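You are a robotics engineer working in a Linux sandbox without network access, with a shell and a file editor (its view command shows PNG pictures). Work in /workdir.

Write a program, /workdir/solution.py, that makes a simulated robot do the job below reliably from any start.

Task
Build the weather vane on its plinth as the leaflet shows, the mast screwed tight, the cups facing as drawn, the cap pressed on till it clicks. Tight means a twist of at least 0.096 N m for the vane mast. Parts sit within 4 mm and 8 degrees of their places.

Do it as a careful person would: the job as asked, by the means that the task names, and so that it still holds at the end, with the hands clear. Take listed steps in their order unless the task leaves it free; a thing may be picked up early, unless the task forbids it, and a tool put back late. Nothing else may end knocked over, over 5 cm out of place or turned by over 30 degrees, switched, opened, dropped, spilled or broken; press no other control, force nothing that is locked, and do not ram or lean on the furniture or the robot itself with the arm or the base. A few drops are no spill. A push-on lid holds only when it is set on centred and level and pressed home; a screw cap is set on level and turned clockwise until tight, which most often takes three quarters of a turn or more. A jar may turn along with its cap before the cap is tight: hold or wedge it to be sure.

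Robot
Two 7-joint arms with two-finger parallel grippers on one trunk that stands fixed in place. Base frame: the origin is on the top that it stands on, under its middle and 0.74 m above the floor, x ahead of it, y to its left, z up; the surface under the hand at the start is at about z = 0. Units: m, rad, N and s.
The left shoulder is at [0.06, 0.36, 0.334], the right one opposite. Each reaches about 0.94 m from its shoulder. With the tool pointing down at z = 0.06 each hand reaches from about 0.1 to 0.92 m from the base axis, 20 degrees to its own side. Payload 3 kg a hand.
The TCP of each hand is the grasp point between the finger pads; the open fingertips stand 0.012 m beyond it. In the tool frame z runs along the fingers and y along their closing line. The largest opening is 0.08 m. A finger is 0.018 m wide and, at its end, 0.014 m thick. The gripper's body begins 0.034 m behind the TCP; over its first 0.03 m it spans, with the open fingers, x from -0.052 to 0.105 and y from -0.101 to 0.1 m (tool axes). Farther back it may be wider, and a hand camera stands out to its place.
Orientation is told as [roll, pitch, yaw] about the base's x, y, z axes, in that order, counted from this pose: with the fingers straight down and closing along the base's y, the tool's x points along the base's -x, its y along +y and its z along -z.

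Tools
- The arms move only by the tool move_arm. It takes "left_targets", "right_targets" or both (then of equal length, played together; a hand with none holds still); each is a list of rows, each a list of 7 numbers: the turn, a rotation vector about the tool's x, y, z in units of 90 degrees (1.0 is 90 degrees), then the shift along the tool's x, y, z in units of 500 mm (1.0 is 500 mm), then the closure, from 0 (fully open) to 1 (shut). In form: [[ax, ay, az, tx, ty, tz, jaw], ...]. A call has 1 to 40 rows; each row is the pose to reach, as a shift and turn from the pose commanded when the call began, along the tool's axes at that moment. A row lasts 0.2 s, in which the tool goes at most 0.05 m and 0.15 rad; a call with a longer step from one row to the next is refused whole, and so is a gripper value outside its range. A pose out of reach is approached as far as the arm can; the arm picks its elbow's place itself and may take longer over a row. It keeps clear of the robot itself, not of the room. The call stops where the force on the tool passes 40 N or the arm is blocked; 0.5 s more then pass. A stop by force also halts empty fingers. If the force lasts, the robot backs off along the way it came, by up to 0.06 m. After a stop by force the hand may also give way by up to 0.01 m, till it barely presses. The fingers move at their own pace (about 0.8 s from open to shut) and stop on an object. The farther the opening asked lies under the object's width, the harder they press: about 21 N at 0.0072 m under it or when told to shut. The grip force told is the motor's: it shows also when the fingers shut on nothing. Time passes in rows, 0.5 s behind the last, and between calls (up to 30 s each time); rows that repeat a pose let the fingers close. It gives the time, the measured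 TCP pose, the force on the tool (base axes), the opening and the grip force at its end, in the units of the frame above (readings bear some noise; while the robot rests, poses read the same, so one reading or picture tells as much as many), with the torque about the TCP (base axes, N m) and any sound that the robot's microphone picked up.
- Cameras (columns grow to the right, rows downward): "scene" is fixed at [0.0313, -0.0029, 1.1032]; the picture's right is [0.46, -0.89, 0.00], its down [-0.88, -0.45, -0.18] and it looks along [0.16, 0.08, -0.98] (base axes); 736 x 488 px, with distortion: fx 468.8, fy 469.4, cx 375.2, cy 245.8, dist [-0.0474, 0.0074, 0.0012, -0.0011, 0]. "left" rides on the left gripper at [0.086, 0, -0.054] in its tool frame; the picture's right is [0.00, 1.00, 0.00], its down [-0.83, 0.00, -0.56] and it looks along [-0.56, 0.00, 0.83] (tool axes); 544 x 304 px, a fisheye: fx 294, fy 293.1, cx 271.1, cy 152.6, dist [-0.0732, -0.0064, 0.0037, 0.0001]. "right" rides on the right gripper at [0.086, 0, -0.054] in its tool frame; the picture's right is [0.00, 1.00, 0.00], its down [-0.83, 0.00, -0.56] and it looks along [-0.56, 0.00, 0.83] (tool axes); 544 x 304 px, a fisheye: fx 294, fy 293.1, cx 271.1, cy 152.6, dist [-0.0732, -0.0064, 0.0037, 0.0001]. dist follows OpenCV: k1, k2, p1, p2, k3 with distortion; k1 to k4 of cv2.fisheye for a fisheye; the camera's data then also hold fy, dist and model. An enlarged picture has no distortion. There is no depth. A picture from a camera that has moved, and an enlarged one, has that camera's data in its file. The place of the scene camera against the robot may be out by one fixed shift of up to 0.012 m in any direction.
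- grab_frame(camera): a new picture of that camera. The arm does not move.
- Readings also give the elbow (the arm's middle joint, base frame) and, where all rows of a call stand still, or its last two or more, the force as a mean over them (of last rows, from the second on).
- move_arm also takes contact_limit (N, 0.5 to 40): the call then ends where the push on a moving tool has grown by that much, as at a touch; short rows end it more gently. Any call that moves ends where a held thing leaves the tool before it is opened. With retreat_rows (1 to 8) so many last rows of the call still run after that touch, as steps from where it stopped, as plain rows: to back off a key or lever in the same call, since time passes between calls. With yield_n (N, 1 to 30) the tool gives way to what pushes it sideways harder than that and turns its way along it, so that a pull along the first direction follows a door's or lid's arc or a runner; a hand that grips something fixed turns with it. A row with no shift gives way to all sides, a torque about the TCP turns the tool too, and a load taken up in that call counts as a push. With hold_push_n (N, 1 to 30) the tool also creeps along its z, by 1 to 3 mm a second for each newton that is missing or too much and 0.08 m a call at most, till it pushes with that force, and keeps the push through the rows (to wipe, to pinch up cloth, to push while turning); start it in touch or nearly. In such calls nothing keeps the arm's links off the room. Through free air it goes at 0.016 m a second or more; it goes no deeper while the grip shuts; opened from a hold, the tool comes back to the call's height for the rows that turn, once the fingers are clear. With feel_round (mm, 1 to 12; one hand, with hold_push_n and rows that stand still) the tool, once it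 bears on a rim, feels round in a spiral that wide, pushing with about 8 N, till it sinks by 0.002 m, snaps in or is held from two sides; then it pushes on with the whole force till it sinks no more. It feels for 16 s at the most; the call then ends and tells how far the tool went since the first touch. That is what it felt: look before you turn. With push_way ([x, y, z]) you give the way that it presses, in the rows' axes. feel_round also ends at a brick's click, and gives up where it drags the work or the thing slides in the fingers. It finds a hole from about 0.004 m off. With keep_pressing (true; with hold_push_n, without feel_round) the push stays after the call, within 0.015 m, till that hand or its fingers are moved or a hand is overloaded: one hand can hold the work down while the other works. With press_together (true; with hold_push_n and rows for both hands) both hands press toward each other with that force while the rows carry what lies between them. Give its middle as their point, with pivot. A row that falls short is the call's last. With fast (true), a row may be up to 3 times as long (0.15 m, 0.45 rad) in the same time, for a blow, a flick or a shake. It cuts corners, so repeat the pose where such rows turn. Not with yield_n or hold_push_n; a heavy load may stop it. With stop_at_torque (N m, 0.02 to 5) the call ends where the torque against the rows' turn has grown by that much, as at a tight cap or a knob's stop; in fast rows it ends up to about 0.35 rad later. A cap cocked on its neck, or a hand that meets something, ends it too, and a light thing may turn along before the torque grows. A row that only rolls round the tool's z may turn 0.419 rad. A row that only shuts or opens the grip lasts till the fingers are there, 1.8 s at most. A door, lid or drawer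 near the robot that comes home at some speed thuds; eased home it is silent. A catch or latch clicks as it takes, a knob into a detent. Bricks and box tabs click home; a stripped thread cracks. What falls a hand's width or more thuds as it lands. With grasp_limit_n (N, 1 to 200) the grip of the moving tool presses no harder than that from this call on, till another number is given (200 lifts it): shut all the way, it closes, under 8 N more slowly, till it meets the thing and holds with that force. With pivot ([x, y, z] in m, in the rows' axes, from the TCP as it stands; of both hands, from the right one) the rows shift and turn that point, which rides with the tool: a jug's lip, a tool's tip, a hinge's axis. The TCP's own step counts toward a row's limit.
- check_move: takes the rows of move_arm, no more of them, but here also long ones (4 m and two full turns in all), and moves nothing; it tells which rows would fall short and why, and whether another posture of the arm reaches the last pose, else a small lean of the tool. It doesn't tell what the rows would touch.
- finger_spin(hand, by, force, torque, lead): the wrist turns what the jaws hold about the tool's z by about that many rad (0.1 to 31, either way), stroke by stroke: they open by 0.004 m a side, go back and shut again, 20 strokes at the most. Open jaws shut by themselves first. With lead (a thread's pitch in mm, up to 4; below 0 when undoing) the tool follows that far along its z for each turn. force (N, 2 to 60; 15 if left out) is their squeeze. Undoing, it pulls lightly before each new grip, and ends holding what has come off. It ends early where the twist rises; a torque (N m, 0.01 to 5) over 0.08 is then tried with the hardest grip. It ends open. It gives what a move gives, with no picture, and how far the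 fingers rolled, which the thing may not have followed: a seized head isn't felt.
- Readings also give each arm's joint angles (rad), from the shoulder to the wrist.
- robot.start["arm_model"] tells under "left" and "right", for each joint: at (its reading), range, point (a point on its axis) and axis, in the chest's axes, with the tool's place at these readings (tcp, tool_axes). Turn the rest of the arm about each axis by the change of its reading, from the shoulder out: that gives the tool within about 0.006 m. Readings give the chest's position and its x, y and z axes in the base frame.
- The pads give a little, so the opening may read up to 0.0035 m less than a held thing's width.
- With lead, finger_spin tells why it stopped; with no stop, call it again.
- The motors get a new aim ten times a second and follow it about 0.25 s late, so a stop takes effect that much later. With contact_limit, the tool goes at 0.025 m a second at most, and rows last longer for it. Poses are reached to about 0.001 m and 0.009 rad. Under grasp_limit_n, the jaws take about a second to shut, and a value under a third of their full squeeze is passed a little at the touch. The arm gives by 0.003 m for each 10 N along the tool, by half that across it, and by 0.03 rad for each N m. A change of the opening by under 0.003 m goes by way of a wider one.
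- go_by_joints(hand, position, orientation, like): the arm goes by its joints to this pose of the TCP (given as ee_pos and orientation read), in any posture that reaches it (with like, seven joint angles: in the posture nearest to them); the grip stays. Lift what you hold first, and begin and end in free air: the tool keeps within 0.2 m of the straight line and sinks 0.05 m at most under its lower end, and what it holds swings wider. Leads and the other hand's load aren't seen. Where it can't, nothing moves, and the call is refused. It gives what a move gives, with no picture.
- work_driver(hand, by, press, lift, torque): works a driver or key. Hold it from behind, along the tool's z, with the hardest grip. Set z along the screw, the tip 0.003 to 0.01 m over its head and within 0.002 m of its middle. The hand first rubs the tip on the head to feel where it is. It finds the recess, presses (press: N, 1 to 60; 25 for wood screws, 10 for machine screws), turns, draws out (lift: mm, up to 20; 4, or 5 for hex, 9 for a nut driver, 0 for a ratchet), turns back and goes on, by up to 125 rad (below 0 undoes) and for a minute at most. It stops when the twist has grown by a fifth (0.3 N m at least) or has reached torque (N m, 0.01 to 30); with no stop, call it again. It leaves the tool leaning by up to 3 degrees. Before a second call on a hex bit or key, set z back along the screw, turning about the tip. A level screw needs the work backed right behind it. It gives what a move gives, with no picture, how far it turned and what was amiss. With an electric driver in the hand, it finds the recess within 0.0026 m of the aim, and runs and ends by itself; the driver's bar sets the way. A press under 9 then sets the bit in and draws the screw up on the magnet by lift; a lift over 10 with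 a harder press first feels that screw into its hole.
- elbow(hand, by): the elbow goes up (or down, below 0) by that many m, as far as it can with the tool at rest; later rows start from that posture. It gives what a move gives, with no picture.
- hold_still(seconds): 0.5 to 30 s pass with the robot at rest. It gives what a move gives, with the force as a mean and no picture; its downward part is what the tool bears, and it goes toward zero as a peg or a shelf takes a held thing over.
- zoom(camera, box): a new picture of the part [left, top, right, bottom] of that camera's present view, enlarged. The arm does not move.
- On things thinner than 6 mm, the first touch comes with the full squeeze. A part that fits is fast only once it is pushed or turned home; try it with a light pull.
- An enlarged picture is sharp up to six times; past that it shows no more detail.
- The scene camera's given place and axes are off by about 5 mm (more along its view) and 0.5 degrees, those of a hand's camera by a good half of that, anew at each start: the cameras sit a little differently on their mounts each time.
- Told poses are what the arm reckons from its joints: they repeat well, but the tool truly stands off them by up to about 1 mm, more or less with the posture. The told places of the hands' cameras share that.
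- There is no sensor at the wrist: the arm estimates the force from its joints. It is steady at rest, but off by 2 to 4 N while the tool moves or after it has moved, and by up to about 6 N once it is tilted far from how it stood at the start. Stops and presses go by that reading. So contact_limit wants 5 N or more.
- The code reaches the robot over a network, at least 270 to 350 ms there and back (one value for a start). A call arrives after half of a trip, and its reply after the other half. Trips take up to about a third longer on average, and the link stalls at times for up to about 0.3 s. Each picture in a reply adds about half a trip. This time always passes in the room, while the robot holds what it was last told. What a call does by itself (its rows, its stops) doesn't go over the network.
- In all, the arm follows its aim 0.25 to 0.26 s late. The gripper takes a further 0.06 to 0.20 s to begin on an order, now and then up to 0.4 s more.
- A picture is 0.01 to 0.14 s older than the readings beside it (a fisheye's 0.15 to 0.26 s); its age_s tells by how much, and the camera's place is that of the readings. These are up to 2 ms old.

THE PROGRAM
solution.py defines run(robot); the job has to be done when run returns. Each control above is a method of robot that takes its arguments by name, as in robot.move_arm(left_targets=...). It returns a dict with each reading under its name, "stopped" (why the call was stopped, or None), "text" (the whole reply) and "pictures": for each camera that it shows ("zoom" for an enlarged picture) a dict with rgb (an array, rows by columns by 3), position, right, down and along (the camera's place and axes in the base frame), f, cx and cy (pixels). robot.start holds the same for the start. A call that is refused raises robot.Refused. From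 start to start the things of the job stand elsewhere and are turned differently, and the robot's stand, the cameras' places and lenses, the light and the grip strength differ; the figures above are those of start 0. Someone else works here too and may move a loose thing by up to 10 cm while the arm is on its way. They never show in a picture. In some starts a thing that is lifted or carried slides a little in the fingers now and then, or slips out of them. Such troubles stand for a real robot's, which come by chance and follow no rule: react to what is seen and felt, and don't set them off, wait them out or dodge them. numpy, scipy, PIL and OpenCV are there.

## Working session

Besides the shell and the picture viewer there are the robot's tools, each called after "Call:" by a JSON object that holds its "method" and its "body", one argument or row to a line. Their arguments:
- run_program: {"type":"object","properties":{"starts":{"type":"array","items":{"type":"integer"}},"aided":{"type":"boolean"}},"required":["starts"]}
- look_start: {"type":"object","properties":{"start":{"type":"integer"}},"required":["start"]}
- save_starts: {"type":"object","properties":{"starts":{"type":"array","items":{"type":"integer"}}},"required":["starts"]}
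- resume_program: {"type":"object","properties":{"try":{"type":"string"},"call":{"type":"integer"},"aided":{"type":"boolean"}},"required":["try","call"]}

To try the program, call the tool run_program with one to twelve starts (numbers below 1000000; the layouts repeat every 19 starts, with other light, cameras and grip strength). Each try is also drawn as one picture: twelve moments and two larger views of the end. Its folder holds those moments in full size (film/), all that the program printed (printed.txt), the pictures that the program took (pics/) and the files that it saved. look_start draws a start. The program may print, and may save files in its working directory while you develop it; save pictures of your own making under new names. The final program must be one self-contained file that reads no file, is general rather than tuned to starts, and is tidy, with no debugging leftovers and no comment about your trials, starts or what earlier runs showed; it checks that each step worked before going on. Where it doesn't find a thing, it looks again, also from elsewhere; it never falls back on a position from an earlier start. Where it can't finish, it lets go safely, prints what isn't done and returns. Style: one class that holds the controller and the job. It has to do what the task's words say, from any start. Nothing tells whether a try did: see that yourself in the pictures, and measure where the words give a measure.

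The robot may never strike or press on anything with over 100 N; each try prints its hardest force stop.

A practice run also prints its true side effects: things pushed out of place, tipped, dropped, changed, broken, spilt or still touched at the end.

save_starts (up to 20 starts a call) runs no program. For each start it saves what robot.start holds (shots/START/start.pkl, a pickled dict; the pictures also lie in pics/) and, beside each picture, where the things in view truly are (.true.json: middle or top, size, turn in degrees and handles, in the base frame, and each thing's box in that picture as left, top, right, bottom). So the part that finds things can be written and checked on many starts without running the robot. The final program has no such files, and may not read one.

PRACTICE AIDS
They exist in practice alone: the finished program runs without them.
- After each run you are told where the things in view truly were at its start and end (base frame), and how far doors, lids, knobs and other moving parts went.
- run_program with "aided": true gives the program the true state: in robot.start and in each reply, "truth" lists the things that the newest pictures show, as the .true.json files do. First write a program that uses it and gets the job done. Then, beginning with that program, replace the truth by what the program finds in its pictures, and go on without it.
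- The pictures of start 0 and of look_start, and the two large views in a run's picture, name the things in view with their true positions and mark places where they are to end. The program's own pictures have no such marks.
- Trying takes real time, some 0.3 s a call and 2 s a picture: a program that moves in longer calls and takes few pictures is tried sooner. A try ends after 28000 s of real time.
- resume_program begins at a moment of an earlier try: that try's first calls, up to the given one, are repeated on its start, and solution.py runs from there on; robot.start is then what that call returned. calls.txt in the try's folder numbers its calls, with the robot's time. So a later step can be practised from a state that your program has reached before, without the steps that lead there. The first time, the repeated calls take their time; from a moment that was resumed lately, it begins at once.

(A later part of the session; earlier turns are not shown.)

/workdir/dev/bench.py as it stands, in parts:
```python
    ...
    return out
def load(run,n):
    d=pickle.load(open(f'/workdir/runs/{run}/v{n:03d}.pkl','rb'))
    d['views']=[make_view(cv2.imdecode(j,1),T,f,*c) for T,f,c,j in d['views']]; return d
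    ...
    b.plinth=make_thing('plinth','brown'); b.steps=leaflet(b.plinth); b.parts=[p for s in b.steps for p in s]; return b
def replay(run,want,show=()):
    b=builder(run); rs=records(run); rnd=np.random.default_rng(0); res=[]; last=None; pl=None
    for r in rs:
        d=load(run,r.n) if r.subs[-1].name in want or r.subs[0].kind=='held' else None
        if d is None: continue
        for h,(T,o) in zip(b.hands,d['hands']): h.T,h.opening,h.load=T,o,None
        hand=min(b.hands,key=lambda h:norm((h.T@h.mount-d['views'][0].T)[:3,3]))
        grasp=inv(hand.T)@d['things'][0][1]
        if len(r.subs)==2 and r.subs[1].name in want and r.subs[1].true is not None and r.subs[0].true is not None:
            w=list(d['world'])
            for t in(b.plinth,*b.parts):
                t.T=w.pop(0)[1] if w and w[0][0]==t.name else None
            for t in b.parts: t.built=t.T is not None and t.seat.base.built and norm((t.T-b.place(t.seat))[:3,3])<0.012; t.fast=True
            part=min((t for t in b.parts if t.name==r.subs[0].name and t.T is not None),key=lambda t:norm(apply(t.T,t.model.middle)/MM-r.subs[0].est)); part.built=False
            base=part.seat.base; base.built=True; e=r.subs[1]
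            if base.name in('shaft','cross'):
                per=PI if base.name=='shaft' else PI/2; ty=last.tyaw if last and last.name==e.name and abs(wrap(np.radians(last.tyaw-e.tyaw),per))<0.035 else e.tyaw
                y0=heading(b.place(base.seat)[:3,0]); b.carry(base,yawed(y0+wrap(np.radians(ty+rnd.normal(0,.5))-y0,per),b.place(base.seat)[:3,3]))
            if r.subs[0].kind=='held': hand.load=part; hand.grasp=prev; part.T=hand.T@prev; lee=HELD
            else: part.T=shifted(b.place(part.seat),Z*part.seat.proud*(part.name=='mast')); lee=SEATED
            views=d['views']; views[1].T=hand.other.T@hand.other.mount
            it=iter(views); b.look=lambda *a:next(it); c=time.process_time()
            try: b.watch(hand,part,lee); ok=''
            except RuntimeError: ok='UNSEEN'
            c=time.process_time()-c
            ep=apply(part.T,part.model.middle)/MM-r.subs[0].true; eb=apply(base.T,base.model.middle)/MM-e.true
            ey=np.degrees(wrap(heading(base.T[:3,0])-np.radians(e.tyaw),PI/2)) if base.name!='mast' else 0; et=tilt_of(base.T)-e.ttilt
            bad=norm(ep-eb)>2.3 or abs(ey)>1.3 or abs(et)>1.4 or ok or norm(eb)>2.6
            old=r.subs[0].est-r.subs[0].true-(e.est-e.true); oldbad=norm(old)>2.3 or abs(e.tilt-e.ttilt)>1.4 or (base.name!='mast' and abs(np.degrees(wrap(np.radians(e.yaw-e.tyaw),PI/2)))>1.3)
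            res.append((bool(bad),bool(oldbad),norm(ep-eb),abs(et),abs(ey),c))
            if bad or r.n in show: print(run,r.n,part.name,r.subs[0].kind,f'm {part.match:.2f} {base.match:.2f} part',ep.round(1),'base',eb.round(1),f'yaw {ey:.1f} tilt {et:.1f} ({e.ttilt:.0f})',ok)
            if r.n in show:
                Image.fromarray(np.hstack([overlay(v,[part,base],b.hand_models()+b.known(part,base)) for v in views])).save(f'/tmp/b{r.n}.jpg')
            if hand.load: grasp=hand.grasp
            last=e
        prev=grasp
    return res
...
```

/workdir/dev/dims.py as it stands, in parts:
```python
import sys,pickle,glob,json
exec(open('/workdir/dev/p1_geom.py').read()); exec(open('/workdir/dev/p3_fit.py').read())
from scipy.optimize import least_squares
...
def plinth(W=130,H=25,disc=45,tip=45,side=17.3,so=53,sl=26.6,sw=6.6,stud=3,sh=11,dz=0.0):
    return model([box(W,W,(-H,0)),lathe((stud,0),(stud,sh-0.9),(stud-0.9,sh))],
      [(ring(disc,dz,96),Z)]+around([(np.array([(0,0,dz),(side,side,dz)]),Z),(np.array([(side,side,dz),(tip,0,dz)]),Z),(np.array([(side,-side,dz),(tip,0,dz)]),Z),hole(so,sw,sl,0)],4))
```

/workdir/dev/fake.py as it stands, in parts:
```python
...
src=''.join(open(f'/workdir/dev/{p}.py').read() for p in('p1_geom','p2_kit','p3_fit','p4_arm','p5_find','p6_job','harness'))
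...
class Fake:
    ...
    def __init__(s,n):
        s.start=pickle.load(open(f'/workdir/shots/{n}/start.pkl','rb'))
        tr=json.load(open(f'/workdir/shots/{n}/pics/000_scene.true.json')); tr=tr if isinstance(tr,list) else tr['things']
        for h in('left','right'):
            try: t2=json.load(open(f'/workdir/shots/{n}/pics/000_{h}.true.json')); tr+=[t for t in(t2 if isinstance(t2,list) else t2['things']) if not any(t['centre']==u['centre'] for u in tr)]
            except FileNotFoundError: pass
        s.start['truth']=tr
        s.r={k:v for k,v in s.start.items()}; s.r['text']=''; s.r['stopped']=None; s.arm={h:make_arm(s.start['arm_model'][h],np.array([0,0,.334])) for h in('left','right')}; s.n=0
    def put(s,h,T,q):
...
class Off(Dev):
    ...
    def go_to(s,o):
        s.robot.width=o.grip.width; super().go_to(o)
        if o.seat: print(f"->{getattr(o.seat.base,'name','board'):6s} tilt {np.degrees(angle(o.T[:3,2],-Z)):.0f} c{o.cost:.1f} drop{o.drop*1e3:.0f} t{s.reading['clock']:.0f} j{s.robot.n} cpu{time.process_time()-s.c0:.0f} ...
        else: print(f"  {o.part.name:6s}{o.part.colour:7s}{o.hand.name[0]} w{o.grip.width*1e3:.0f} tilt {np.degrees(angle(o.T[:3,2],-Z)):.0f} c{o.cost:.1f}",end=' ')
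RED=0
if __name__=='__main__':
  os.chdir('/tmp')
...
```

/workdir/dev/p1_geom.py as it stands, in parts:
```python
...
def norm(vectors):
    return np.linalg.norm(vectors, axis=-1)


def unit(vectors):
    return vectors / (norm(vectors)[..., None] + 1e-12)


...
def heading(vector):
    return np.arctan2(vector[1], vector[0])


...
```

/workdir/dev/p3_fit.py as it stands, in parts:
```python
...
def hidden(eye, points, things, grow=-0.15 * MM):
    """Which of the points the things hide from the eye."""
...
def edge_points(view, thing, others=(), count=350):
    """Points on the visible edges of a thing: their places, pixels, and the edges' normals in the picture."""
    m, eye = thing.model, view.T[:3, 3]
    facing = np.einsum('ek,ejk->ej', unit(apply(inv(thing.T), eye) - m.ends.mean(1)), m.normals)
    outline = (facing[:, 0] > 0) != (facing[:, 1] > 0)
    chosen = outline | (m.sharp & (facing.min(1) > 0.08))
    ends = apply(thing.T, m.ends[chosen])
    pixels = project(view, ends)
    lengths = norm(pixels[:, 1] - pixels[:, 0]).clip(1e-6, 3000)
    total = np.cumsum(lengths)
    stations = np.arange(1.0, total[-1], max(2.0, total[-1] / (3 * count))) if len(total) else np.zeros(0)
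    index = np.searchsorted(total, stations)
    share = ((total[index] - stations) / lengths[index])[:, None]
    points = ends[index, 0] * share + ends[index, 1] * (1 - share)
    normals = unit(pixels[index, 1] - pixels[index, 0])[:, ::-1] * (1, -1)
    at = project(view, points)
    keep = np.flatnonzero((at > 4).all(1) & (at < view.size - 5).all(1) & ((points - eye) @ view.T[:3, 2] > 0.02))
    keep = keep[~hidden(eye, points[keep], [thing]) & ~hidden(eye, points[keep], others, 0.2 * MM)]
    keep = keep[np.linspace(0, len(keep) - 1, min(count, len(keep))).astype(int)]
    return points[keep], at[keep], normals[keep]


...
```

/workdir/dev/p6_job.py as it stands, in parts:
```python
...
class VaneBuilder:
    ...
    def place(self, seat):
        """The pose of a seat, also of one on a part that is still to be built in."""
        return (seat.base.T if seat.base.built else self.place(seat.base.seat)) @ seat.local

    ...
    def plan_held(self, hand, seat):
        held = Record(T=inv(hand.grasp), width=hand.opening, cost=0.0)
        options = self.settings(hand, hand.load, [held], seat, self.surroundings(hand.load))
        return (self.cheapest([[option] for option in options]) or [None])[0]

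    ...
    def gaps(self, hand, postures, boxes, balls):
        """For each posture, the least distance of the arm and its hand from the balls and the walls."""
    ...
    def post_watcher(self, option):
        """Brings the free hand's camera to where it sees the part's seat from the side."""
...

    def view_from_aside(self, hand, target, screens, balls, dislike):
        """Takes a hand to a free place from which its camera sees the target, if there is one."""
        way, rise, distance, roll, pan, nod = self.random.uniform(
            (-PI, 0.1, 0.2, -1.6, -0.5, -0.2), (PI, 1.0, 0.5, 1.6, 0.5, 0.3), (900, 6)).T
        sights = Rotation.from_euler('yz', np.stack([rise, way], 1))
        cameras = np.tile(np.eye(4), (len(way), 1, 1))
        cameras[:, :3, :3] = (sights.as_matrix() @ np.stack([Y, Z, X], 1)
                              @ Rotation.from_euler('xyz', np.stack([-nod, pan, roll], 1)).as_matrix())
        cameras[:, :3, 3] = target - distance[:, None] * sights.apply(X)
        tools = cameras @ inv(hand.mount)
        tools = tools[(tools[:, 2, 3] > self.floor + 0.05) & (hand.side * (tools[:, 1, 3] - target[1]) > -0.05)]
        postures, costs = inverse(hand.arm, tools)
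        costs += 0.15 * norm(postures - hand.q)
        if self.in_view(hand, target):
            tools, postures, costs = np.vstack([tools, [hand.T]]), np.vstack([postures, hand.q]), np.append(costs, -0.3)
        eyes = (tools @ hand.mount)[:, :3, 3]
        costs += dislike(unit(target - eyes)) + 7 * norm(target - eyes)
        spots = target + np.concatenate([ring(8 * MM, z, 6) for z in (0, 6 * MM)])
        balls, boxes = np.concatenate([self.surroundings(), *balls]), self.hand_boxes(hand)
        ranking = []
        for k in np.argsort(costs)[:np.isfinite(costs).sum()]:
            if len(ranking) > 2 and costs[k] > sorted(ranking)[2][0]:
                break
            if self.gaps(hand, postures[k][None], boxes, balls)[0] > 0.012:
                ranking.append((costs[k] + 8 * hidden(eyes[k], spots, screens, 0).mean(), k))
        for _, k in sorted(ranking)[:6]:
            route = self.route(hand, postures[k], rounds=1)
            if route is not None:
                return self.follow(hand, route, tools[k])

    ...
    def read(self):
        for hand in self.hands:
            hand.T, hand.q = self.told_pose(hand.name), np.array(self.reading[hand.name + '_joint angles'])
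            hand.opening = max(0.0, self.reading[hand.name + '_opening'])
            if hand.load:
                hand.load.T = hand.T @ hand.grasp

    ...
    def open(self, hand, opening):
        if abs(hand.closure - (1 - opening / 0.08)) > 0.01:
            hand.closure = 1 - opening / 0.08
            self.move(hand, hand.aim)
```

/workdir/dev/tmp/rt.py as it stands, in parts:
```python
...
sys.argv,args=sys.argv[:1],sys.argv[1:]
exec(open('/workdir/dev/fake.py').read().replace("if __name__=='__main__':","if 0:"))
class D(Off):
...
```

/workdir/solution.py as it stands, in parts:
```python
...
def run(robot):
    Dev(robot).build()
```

View /tmp/m.png

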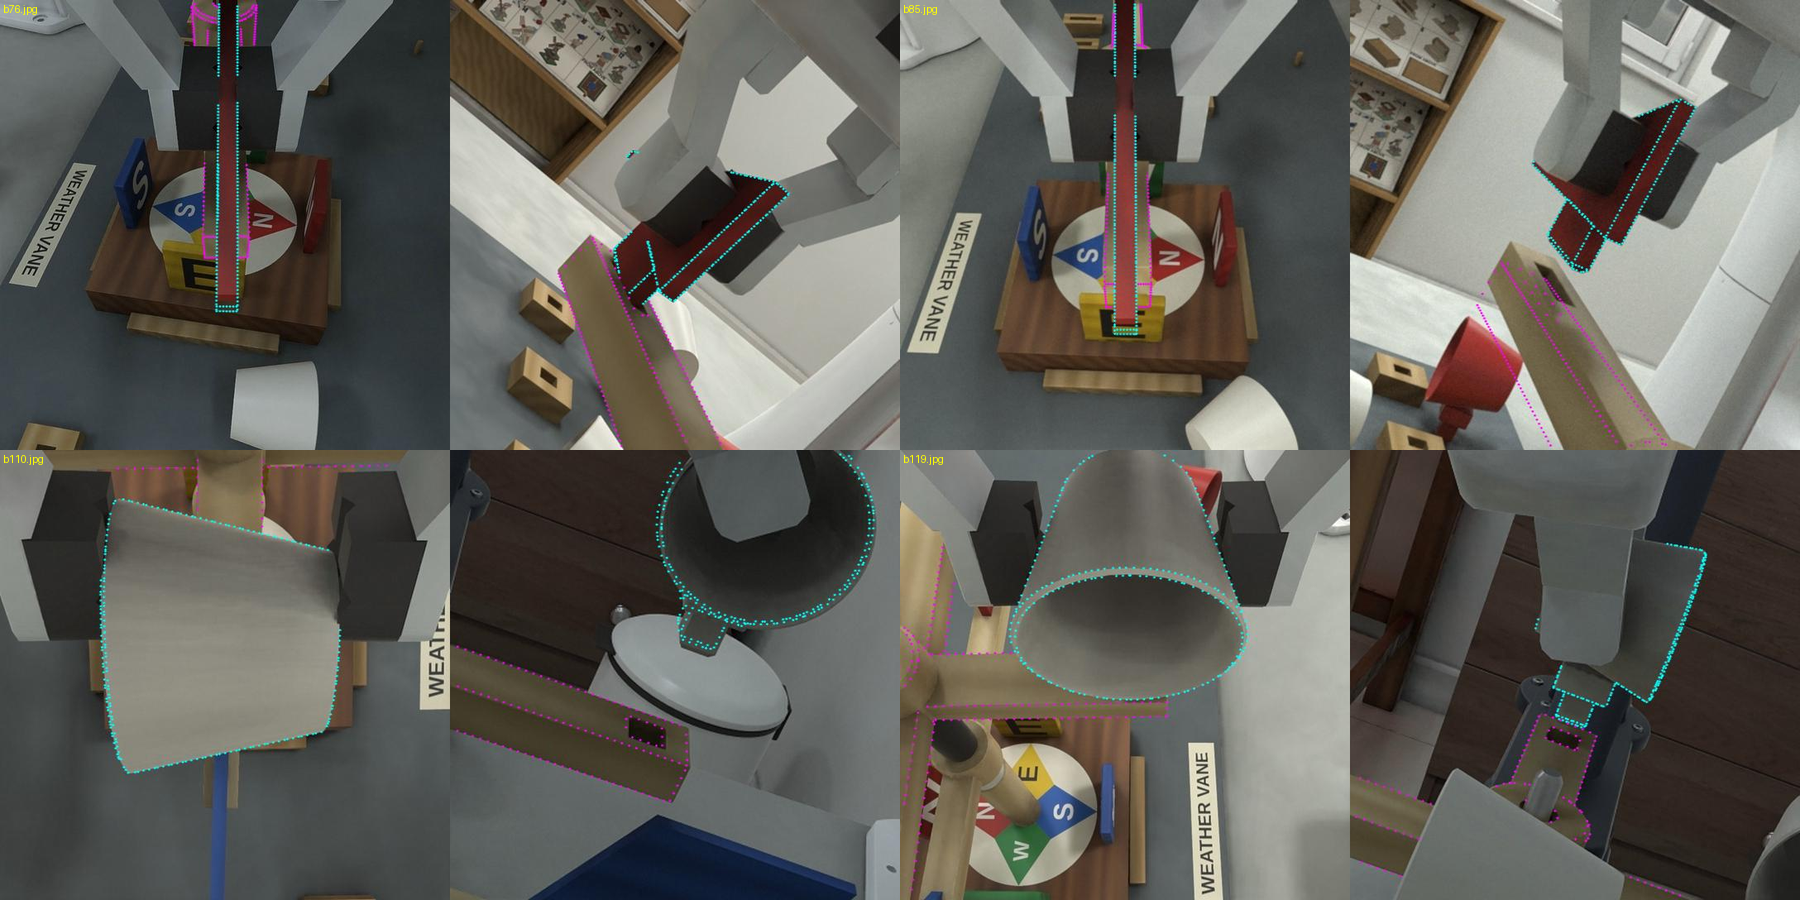

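```bash
cd /workdir; cat > dev/st.py <<'E'
"""load a saved controller state for offline planning"""
import sys,glob
_a=sys.argv; sys.argv=_a[:1]
exec(open('/workdir/dev/fake.py').read().replace("if __name__=='__main__':","if 0:")); sys.argv=_a
def state(run,call,cls=Off):
    f=glob.glob(f'/workdir/runs/{run}/state_{call:04d}_*.pkl')[0]; d=pickle.load(open(f,'rb'))
    r=Fake(int(run.split('start')[1])%19); r.r.update(d['reading']); r.start=dict(r.r,clock=float(f.split('_t')[-1][:-4])); r.start.pop('arm_model')
    cwd=os.getcwd(); os.chdir('/tmp'); b=cls(r); os.chdir(cwd); b.c0=0; r.arm={h.name:h.arm for h in b.hands}; r.width=max(h.opening*(h.load is not None) for h in b.hands); return b
E
cat > dev/tmp/w2.py <<'E'
exec(open('/workdir/dev/st.py').read().replace('if 0:','if 0:'))
import inspect
b=state('012_start10',379); hand=b.hands[1]; o=b.plan_held(hand,hand.load.seat); b.go_to(o)
code=src[src.index('    def view_from_aside'):src.index('        ranking = []')]
code+='''        print(len(tools),np.isfinite(costs).sum())
        for k in np.argsort(costs)[:40]:
            d=target-eyes[k]; print(f"c{costs[k]:.1f} way {np.degrees(heading(d)):.0f} down {np.degrees(np.arcsin(-unit(d)[2])):.0f} dist {norm(d):.2f} gap {self.gaps(hand, postures[k][None], boxes, balls)[0]*1e3:.0f} hid {hidden(eyes[k], spots, screens, 0).mean():.1f}",end=' | ' if k%2 else '\\n')
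'''
exec('class T:\n'+code.replace('(900, 6)','(3000, 6)')); Off.view_from_aside=T.view_from_aside
c=time.process_time(); b.post_watcher(o); print(time.process_time()-c)
E
OMP_NUM_THREADS=1 python3 dev/tmp/w2.py
```

```text
->shaft  tilt 0 c0.7 drop0 t763 j2 cpu1
1764 1000
c2.0 way -174 down 30 dist 0.21 gap -72 hid 0.8 | c2.1 way 179 down 29 dist 0.21 gap -55 hid 0.5
c2.1 way -179 down 29 dist 0.20 gap -46 hid 0.4 | c2.1 way -11 down 29 dist 0.20 gap -74 hid 0.5 | c2.1 way 13 down 36 dist 0.21 gap -91 hid 1.0
c2.2 way -8 down 32 dist 0.21 gap -70 hid 1.0 | c2.2 way -10 down 28 dist 0.22 gap -70 hid 0.5
c2.2 way -171 down 24 dist 0.23 gap -37 hid 0.2
c2.2 way 179 down 19 dist 0.23 gap -21 hid 0.2
c2.2 way -161 down 25 dist 0.22 gap -52 hid 0.3 | c2.2 way 165 down 24 dist 0.21 gap -81 hid 0.2
c2.3 way -4 down 15 dist 0.23 gap -89 hid 0.1 | c2.3 way 18 down 38 dist 0.22 gap -91 hid 0.6 | c2.3 way 172 down 30 dist 0.23 gap -82 hid 0.5
c2.3 way -168 down 23 dist 0.24 gap -27 hid 0.2
c2.3 way 4 down 31 dist 0.26 gap -69 hid 0.9
c2.3 way -0 down 25 dist 0.25 gap -77 hid 0.2
c2.3 way 0 down 48 dist 0.21 gap -94 hid 1.0
c2.4 way 4 down 47 dist 0.22 gap -97 hid 1.0 | c2.4 way -177 down 35 dist 0.23 gap -55 hid 1.0
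c2.4 way -5 down 45 dist 0.23 gap -87 hid 1.0 | c2.4 way -0 down 35 dist 0.25 gap -76 hid 1.0 | c2.4 way -172 down 41 dist 0.24 gap -55 hid 1.0 | c2.4 way 172 down 27 dist 0.24 gap -33 hid 0.3 | c2.4 way -160 down 12 dist 0.22 gap -26 hid 0.0 | c2.4 way -4 down 8 dist 0.24 gap -101 hid 0.0 | c2.4 way -156 down 21 dist 0.21 gap -50 hid 0.2 | c2.4 way 178 down 44 dist 0.23 gap -83 hid 1.0
c2.4 way -11 down 23 dist 0.26 gap -79 hid 0.2 | c2.5 way -7 down 22 dist 0.27 gap -82 hid 0.2
c2.5 way -10 down 40 dist 0.25 gap -62 hid 1.0 | c2.5 way 178 down 47 dist 0.23 gap -92 hid 1.0
c2.5 way 24 down 45 dist 0.21 gap -96 hid 0.6
c2.5 way 178 down 49 dist 0.22 gap -84 hid 1.0
c2.5 way -21 down 43 dist 0.22 gap -75 hid 0.9
c2.5 way 5 down 35 dist 0.28 gap -71 hid 1.0 | c2.5 way 3 down 46 dist 0.24 gap -92 hid 1.0 | c2.5 way -170 down 35 dist 0.27 gap -33 hid 1.0 | c2.5 way -174 down 12 dist 0.21 gap -25 hid 0.0 | c2.6 way -22 down 31 dist 0.21 gap -70 hid 0.6 | 0.502332894
```

```bash
cd /workdir; python3 - <<'E'
s=open('dev/bench.py').read()
s=s.replace("res.append((bool(bad),bool(oldbad),norm(ep-eb),abs(et),abs(ey),c))","res.append((bool(bad),bool(oldbad),norm(ep-eb),abs(et),abs(ey),c)); BY.setdefault(part.name+' '+r.subs[0].kind,[]).append([*((ep-eb)@b.place(part.seat)[:3,:3]),part.match,base.match])")
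s=s.replace("def replay(","BY={}\ndef replay(").replace("if bad or r.n in show: print","if (bad and os.environ.get('V')) or r.n in show: print")
s=s.replace("            if base.name in('shaft','cross'):","            if base.name=='plinth': ey=0\n            if base.name in('shaft','cross'):").replace("and r.subs[1].true is not None and","and (r.subs[1].true is not None or plinth(r.subs[1])) and")
s=s.replace("def load(","def plinth(e):\n    if e.name=='plinth': e.true=np.array([305,-5,36.85]); e.tyaw=0; e.ttilt=0; return True\ndef load(")
s+="    for k,v in BY.items(): print(k,len(v),'median',np.median(v,0).round(2),'sd',np.std(v,0)[:3].round(2))\n"
open('dev/bench.py','w').write(s)
E
cp dev/p3_fit.py dev/tmp/p3_a.py
R=012_start7,012_start10,012_start3
OMP_NUM_THREADS=1 python3 dev/bench.py shaft,cross,mast,plinth $R > /tmp/f1.txt 2>&1 &
sleep 3; python3 - <<'E'
s=open('/workdir/dev/p3_fit.py').read()
s=s.replace('''    total = np.cumsum(lengths)
    stations = np.arange(1.0, total[-1], max(2.0, total[-1] / (3 * count))) if len(total) else np.zeros(0)
''','''    lengths /= np.sqrt(np.maximum(1, lengths / 40))  # a long straight edge tells less than its length suggests
    total = np.cumsum(lengths)
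    stations = np.arange(1.0, total[-1], max(2.0, total[-1] / (3 * count))) if len(total) else np.zeros(0)
''')
open('/workdir/dev/p3_fit.py','w').write(s)
E
OMP_NUM_THREADS=1 python3 dev/bench.py shaft,cross,mast,plinth $R 2>&1 | tail -30; wait; cat /tmp/f1.txt
```

```text
276 bad, old bad [12. 57.] mean rel/tilt/yaw/cpu [1.15 0.29 0.29 0.39]
mast held 12 median [-0.15  0.4  -0.19  0.88  0.99] sd [0.48 0.7  0.29]
mast seat 6 median [ 0.05 -0.19 -0.28  0.84  1.  ] sd [0.27 0.66 0.47]
tile held 62 median [ 0.03 -0.42  0.64  0.87  0.94] sd [0.39 0.61 0.64]
tile seat 12 median [ 0.03  0.17 -0.04  0.93  0.95] sd [0.27 0.33 0.62]
bead held 12 median [-0.14 -0.13  0.05  0.9   0.82] sd [0.47 0.33 0.6 ]
bead seat 3 median [-0.03  0.16 -1.69  0.91  0.85] sd [0.17 0.26 0.46]
shaft held 12 median [0.06 0.07 1.14 0.86 0.92] sd [0.54 0.38 0.75]
shaft seat 3 median [ 0.05  0.14 -0.48  0.93  0.82] sd [0.65 0.06 0.3 ]
fin held 16 median [-0.02 -0.07  0.55  0.91  0.97] sd [0.56 0.46 0.39]
fin seat 3 median [-0.36 -0.02  0.34  0.96  0.95] sd [0.51 0.2  0.85]
head held 50 median [0.18 0.07 0.03 0.88 0.88] sd [0.78 0.4  0.65]
head seat 3 median [ 1.18  0.5  -0.38  0.9   0.92] sd [2.57 0.34 7.24]
spacer held 8 median [-0.09  0.28  0.21  0.86  0.83] sd [0.18 0.4  0.92]
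spacer seat 2 median [-0.13  0.13 -0.14  0.75  0.79] sd [0.14 0.43 0.6 ]
cross held 10 median [-0.23 -0.24 -0.08  0.91  0.79] sd [0.73 0.44 0.35]
cross seat 2 median [ 0.16 -0.08  0.39  0.95  0.71] sd [0.14 0.31 0.01]
cup held 39 median [-0.16 -0.12  1.27  0.74  0.9 ] sd [0.46 0.65 0.66]
cup seat 8 median [-0.21  0.07  1.05  0.82  0.91] sd [0.48 0.28 0.58]
cap held 11 median [-0.74  0.05 -0.18  0.75  0.78] sd [0.92 0.34 0.69]
cap seat 2 median [-0.42  0.45 -0.53  0.82  0.84] sd [0.5  0.   1.02]
276 bad, old bad [21. 57.] mean rel/tilt/yaw/cpu [1.24 0.26 0.29 0.43]
mast held 12 median [-0.13  0.13  0.09  0.85  0.99] sd [0.4  0.58 0.37]
mast seat 6 median [ 0.05 -0.18 -0.27  0.87  0.99] sd [0.29 0.64 0.61]
tile held 62 median [ 0.   -0.39  0.74  0.86  0.9 ] sd [0.48 0.68 0.82]
tile seat 12 median [0.04 0.22 0.03 0.95 0.92] sd [0.29 0.31 0.33]
bead held 12 median [-0.13 -0.15 -0.02  0.9   0.87] sd [0.47 0.32 0.64]
bead seat 3 median [-0.11  0.14 -0.95  0.91  0.92] sd [0.19 0.17 0.59]
shaft held 12 median [-0.14 -0.03  1.14  0.9   0.94] sd [0.49 0.37 0.78]
shaft seat 3 median [ 0.15  0.14 -0.43  0.95  0.89] sd [0.31 0.08 0.3 ]
fin held 16 median [-0.08  0.09  0.72  0.92  0.97] sd [0.49 0.27 0.38]
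fin seat 3 median [-0.4   0.02  0.41  0.99  0.95] sd [0.5  0.25 0.88]
head held 50 median [0.74 0.06 0.25 0.91 0.88] sd [0.95 0.37 0.98]
head seat 3 median [ 1.4   0.5  -0.31  0.89  0.9 ] sd [1.57 0.37 6.86]
spacer held 8 median [-0.12  0.16  0.24  0.85  0.89] sd [0.18 0.43 0.91]
spacer seat 2 median [-0.13  0.27 -0.34  0.84  0.86] sd [0.11 0.25 0.8 ]
cross held 10 median [-0.16  0.07  0.35  0.88  0.82] sd [0.55 0.5  0.44]
cross seat 2 median [ 0.18 -0.08  0.35  0.96  0.76] sd [0.12 0.31 0.03]
cup held 39 median [-0.16 -0.18  1.25  0.78  0.92] sd [0.47 0.64 0.62]
cup seat 8 median [-0.34  0.17  1.12  0.84  0.94] sd [0.44 0.26 0.56]
cap held 11 median [ 0.17 -0.04 -0.12  0.75  0.81] sd [0.68 0.44 0.96]
cap seat 2 median [-0.39  0.49 -0.54  0.83  0.88] sd [0.49 0.02 1.04]
```

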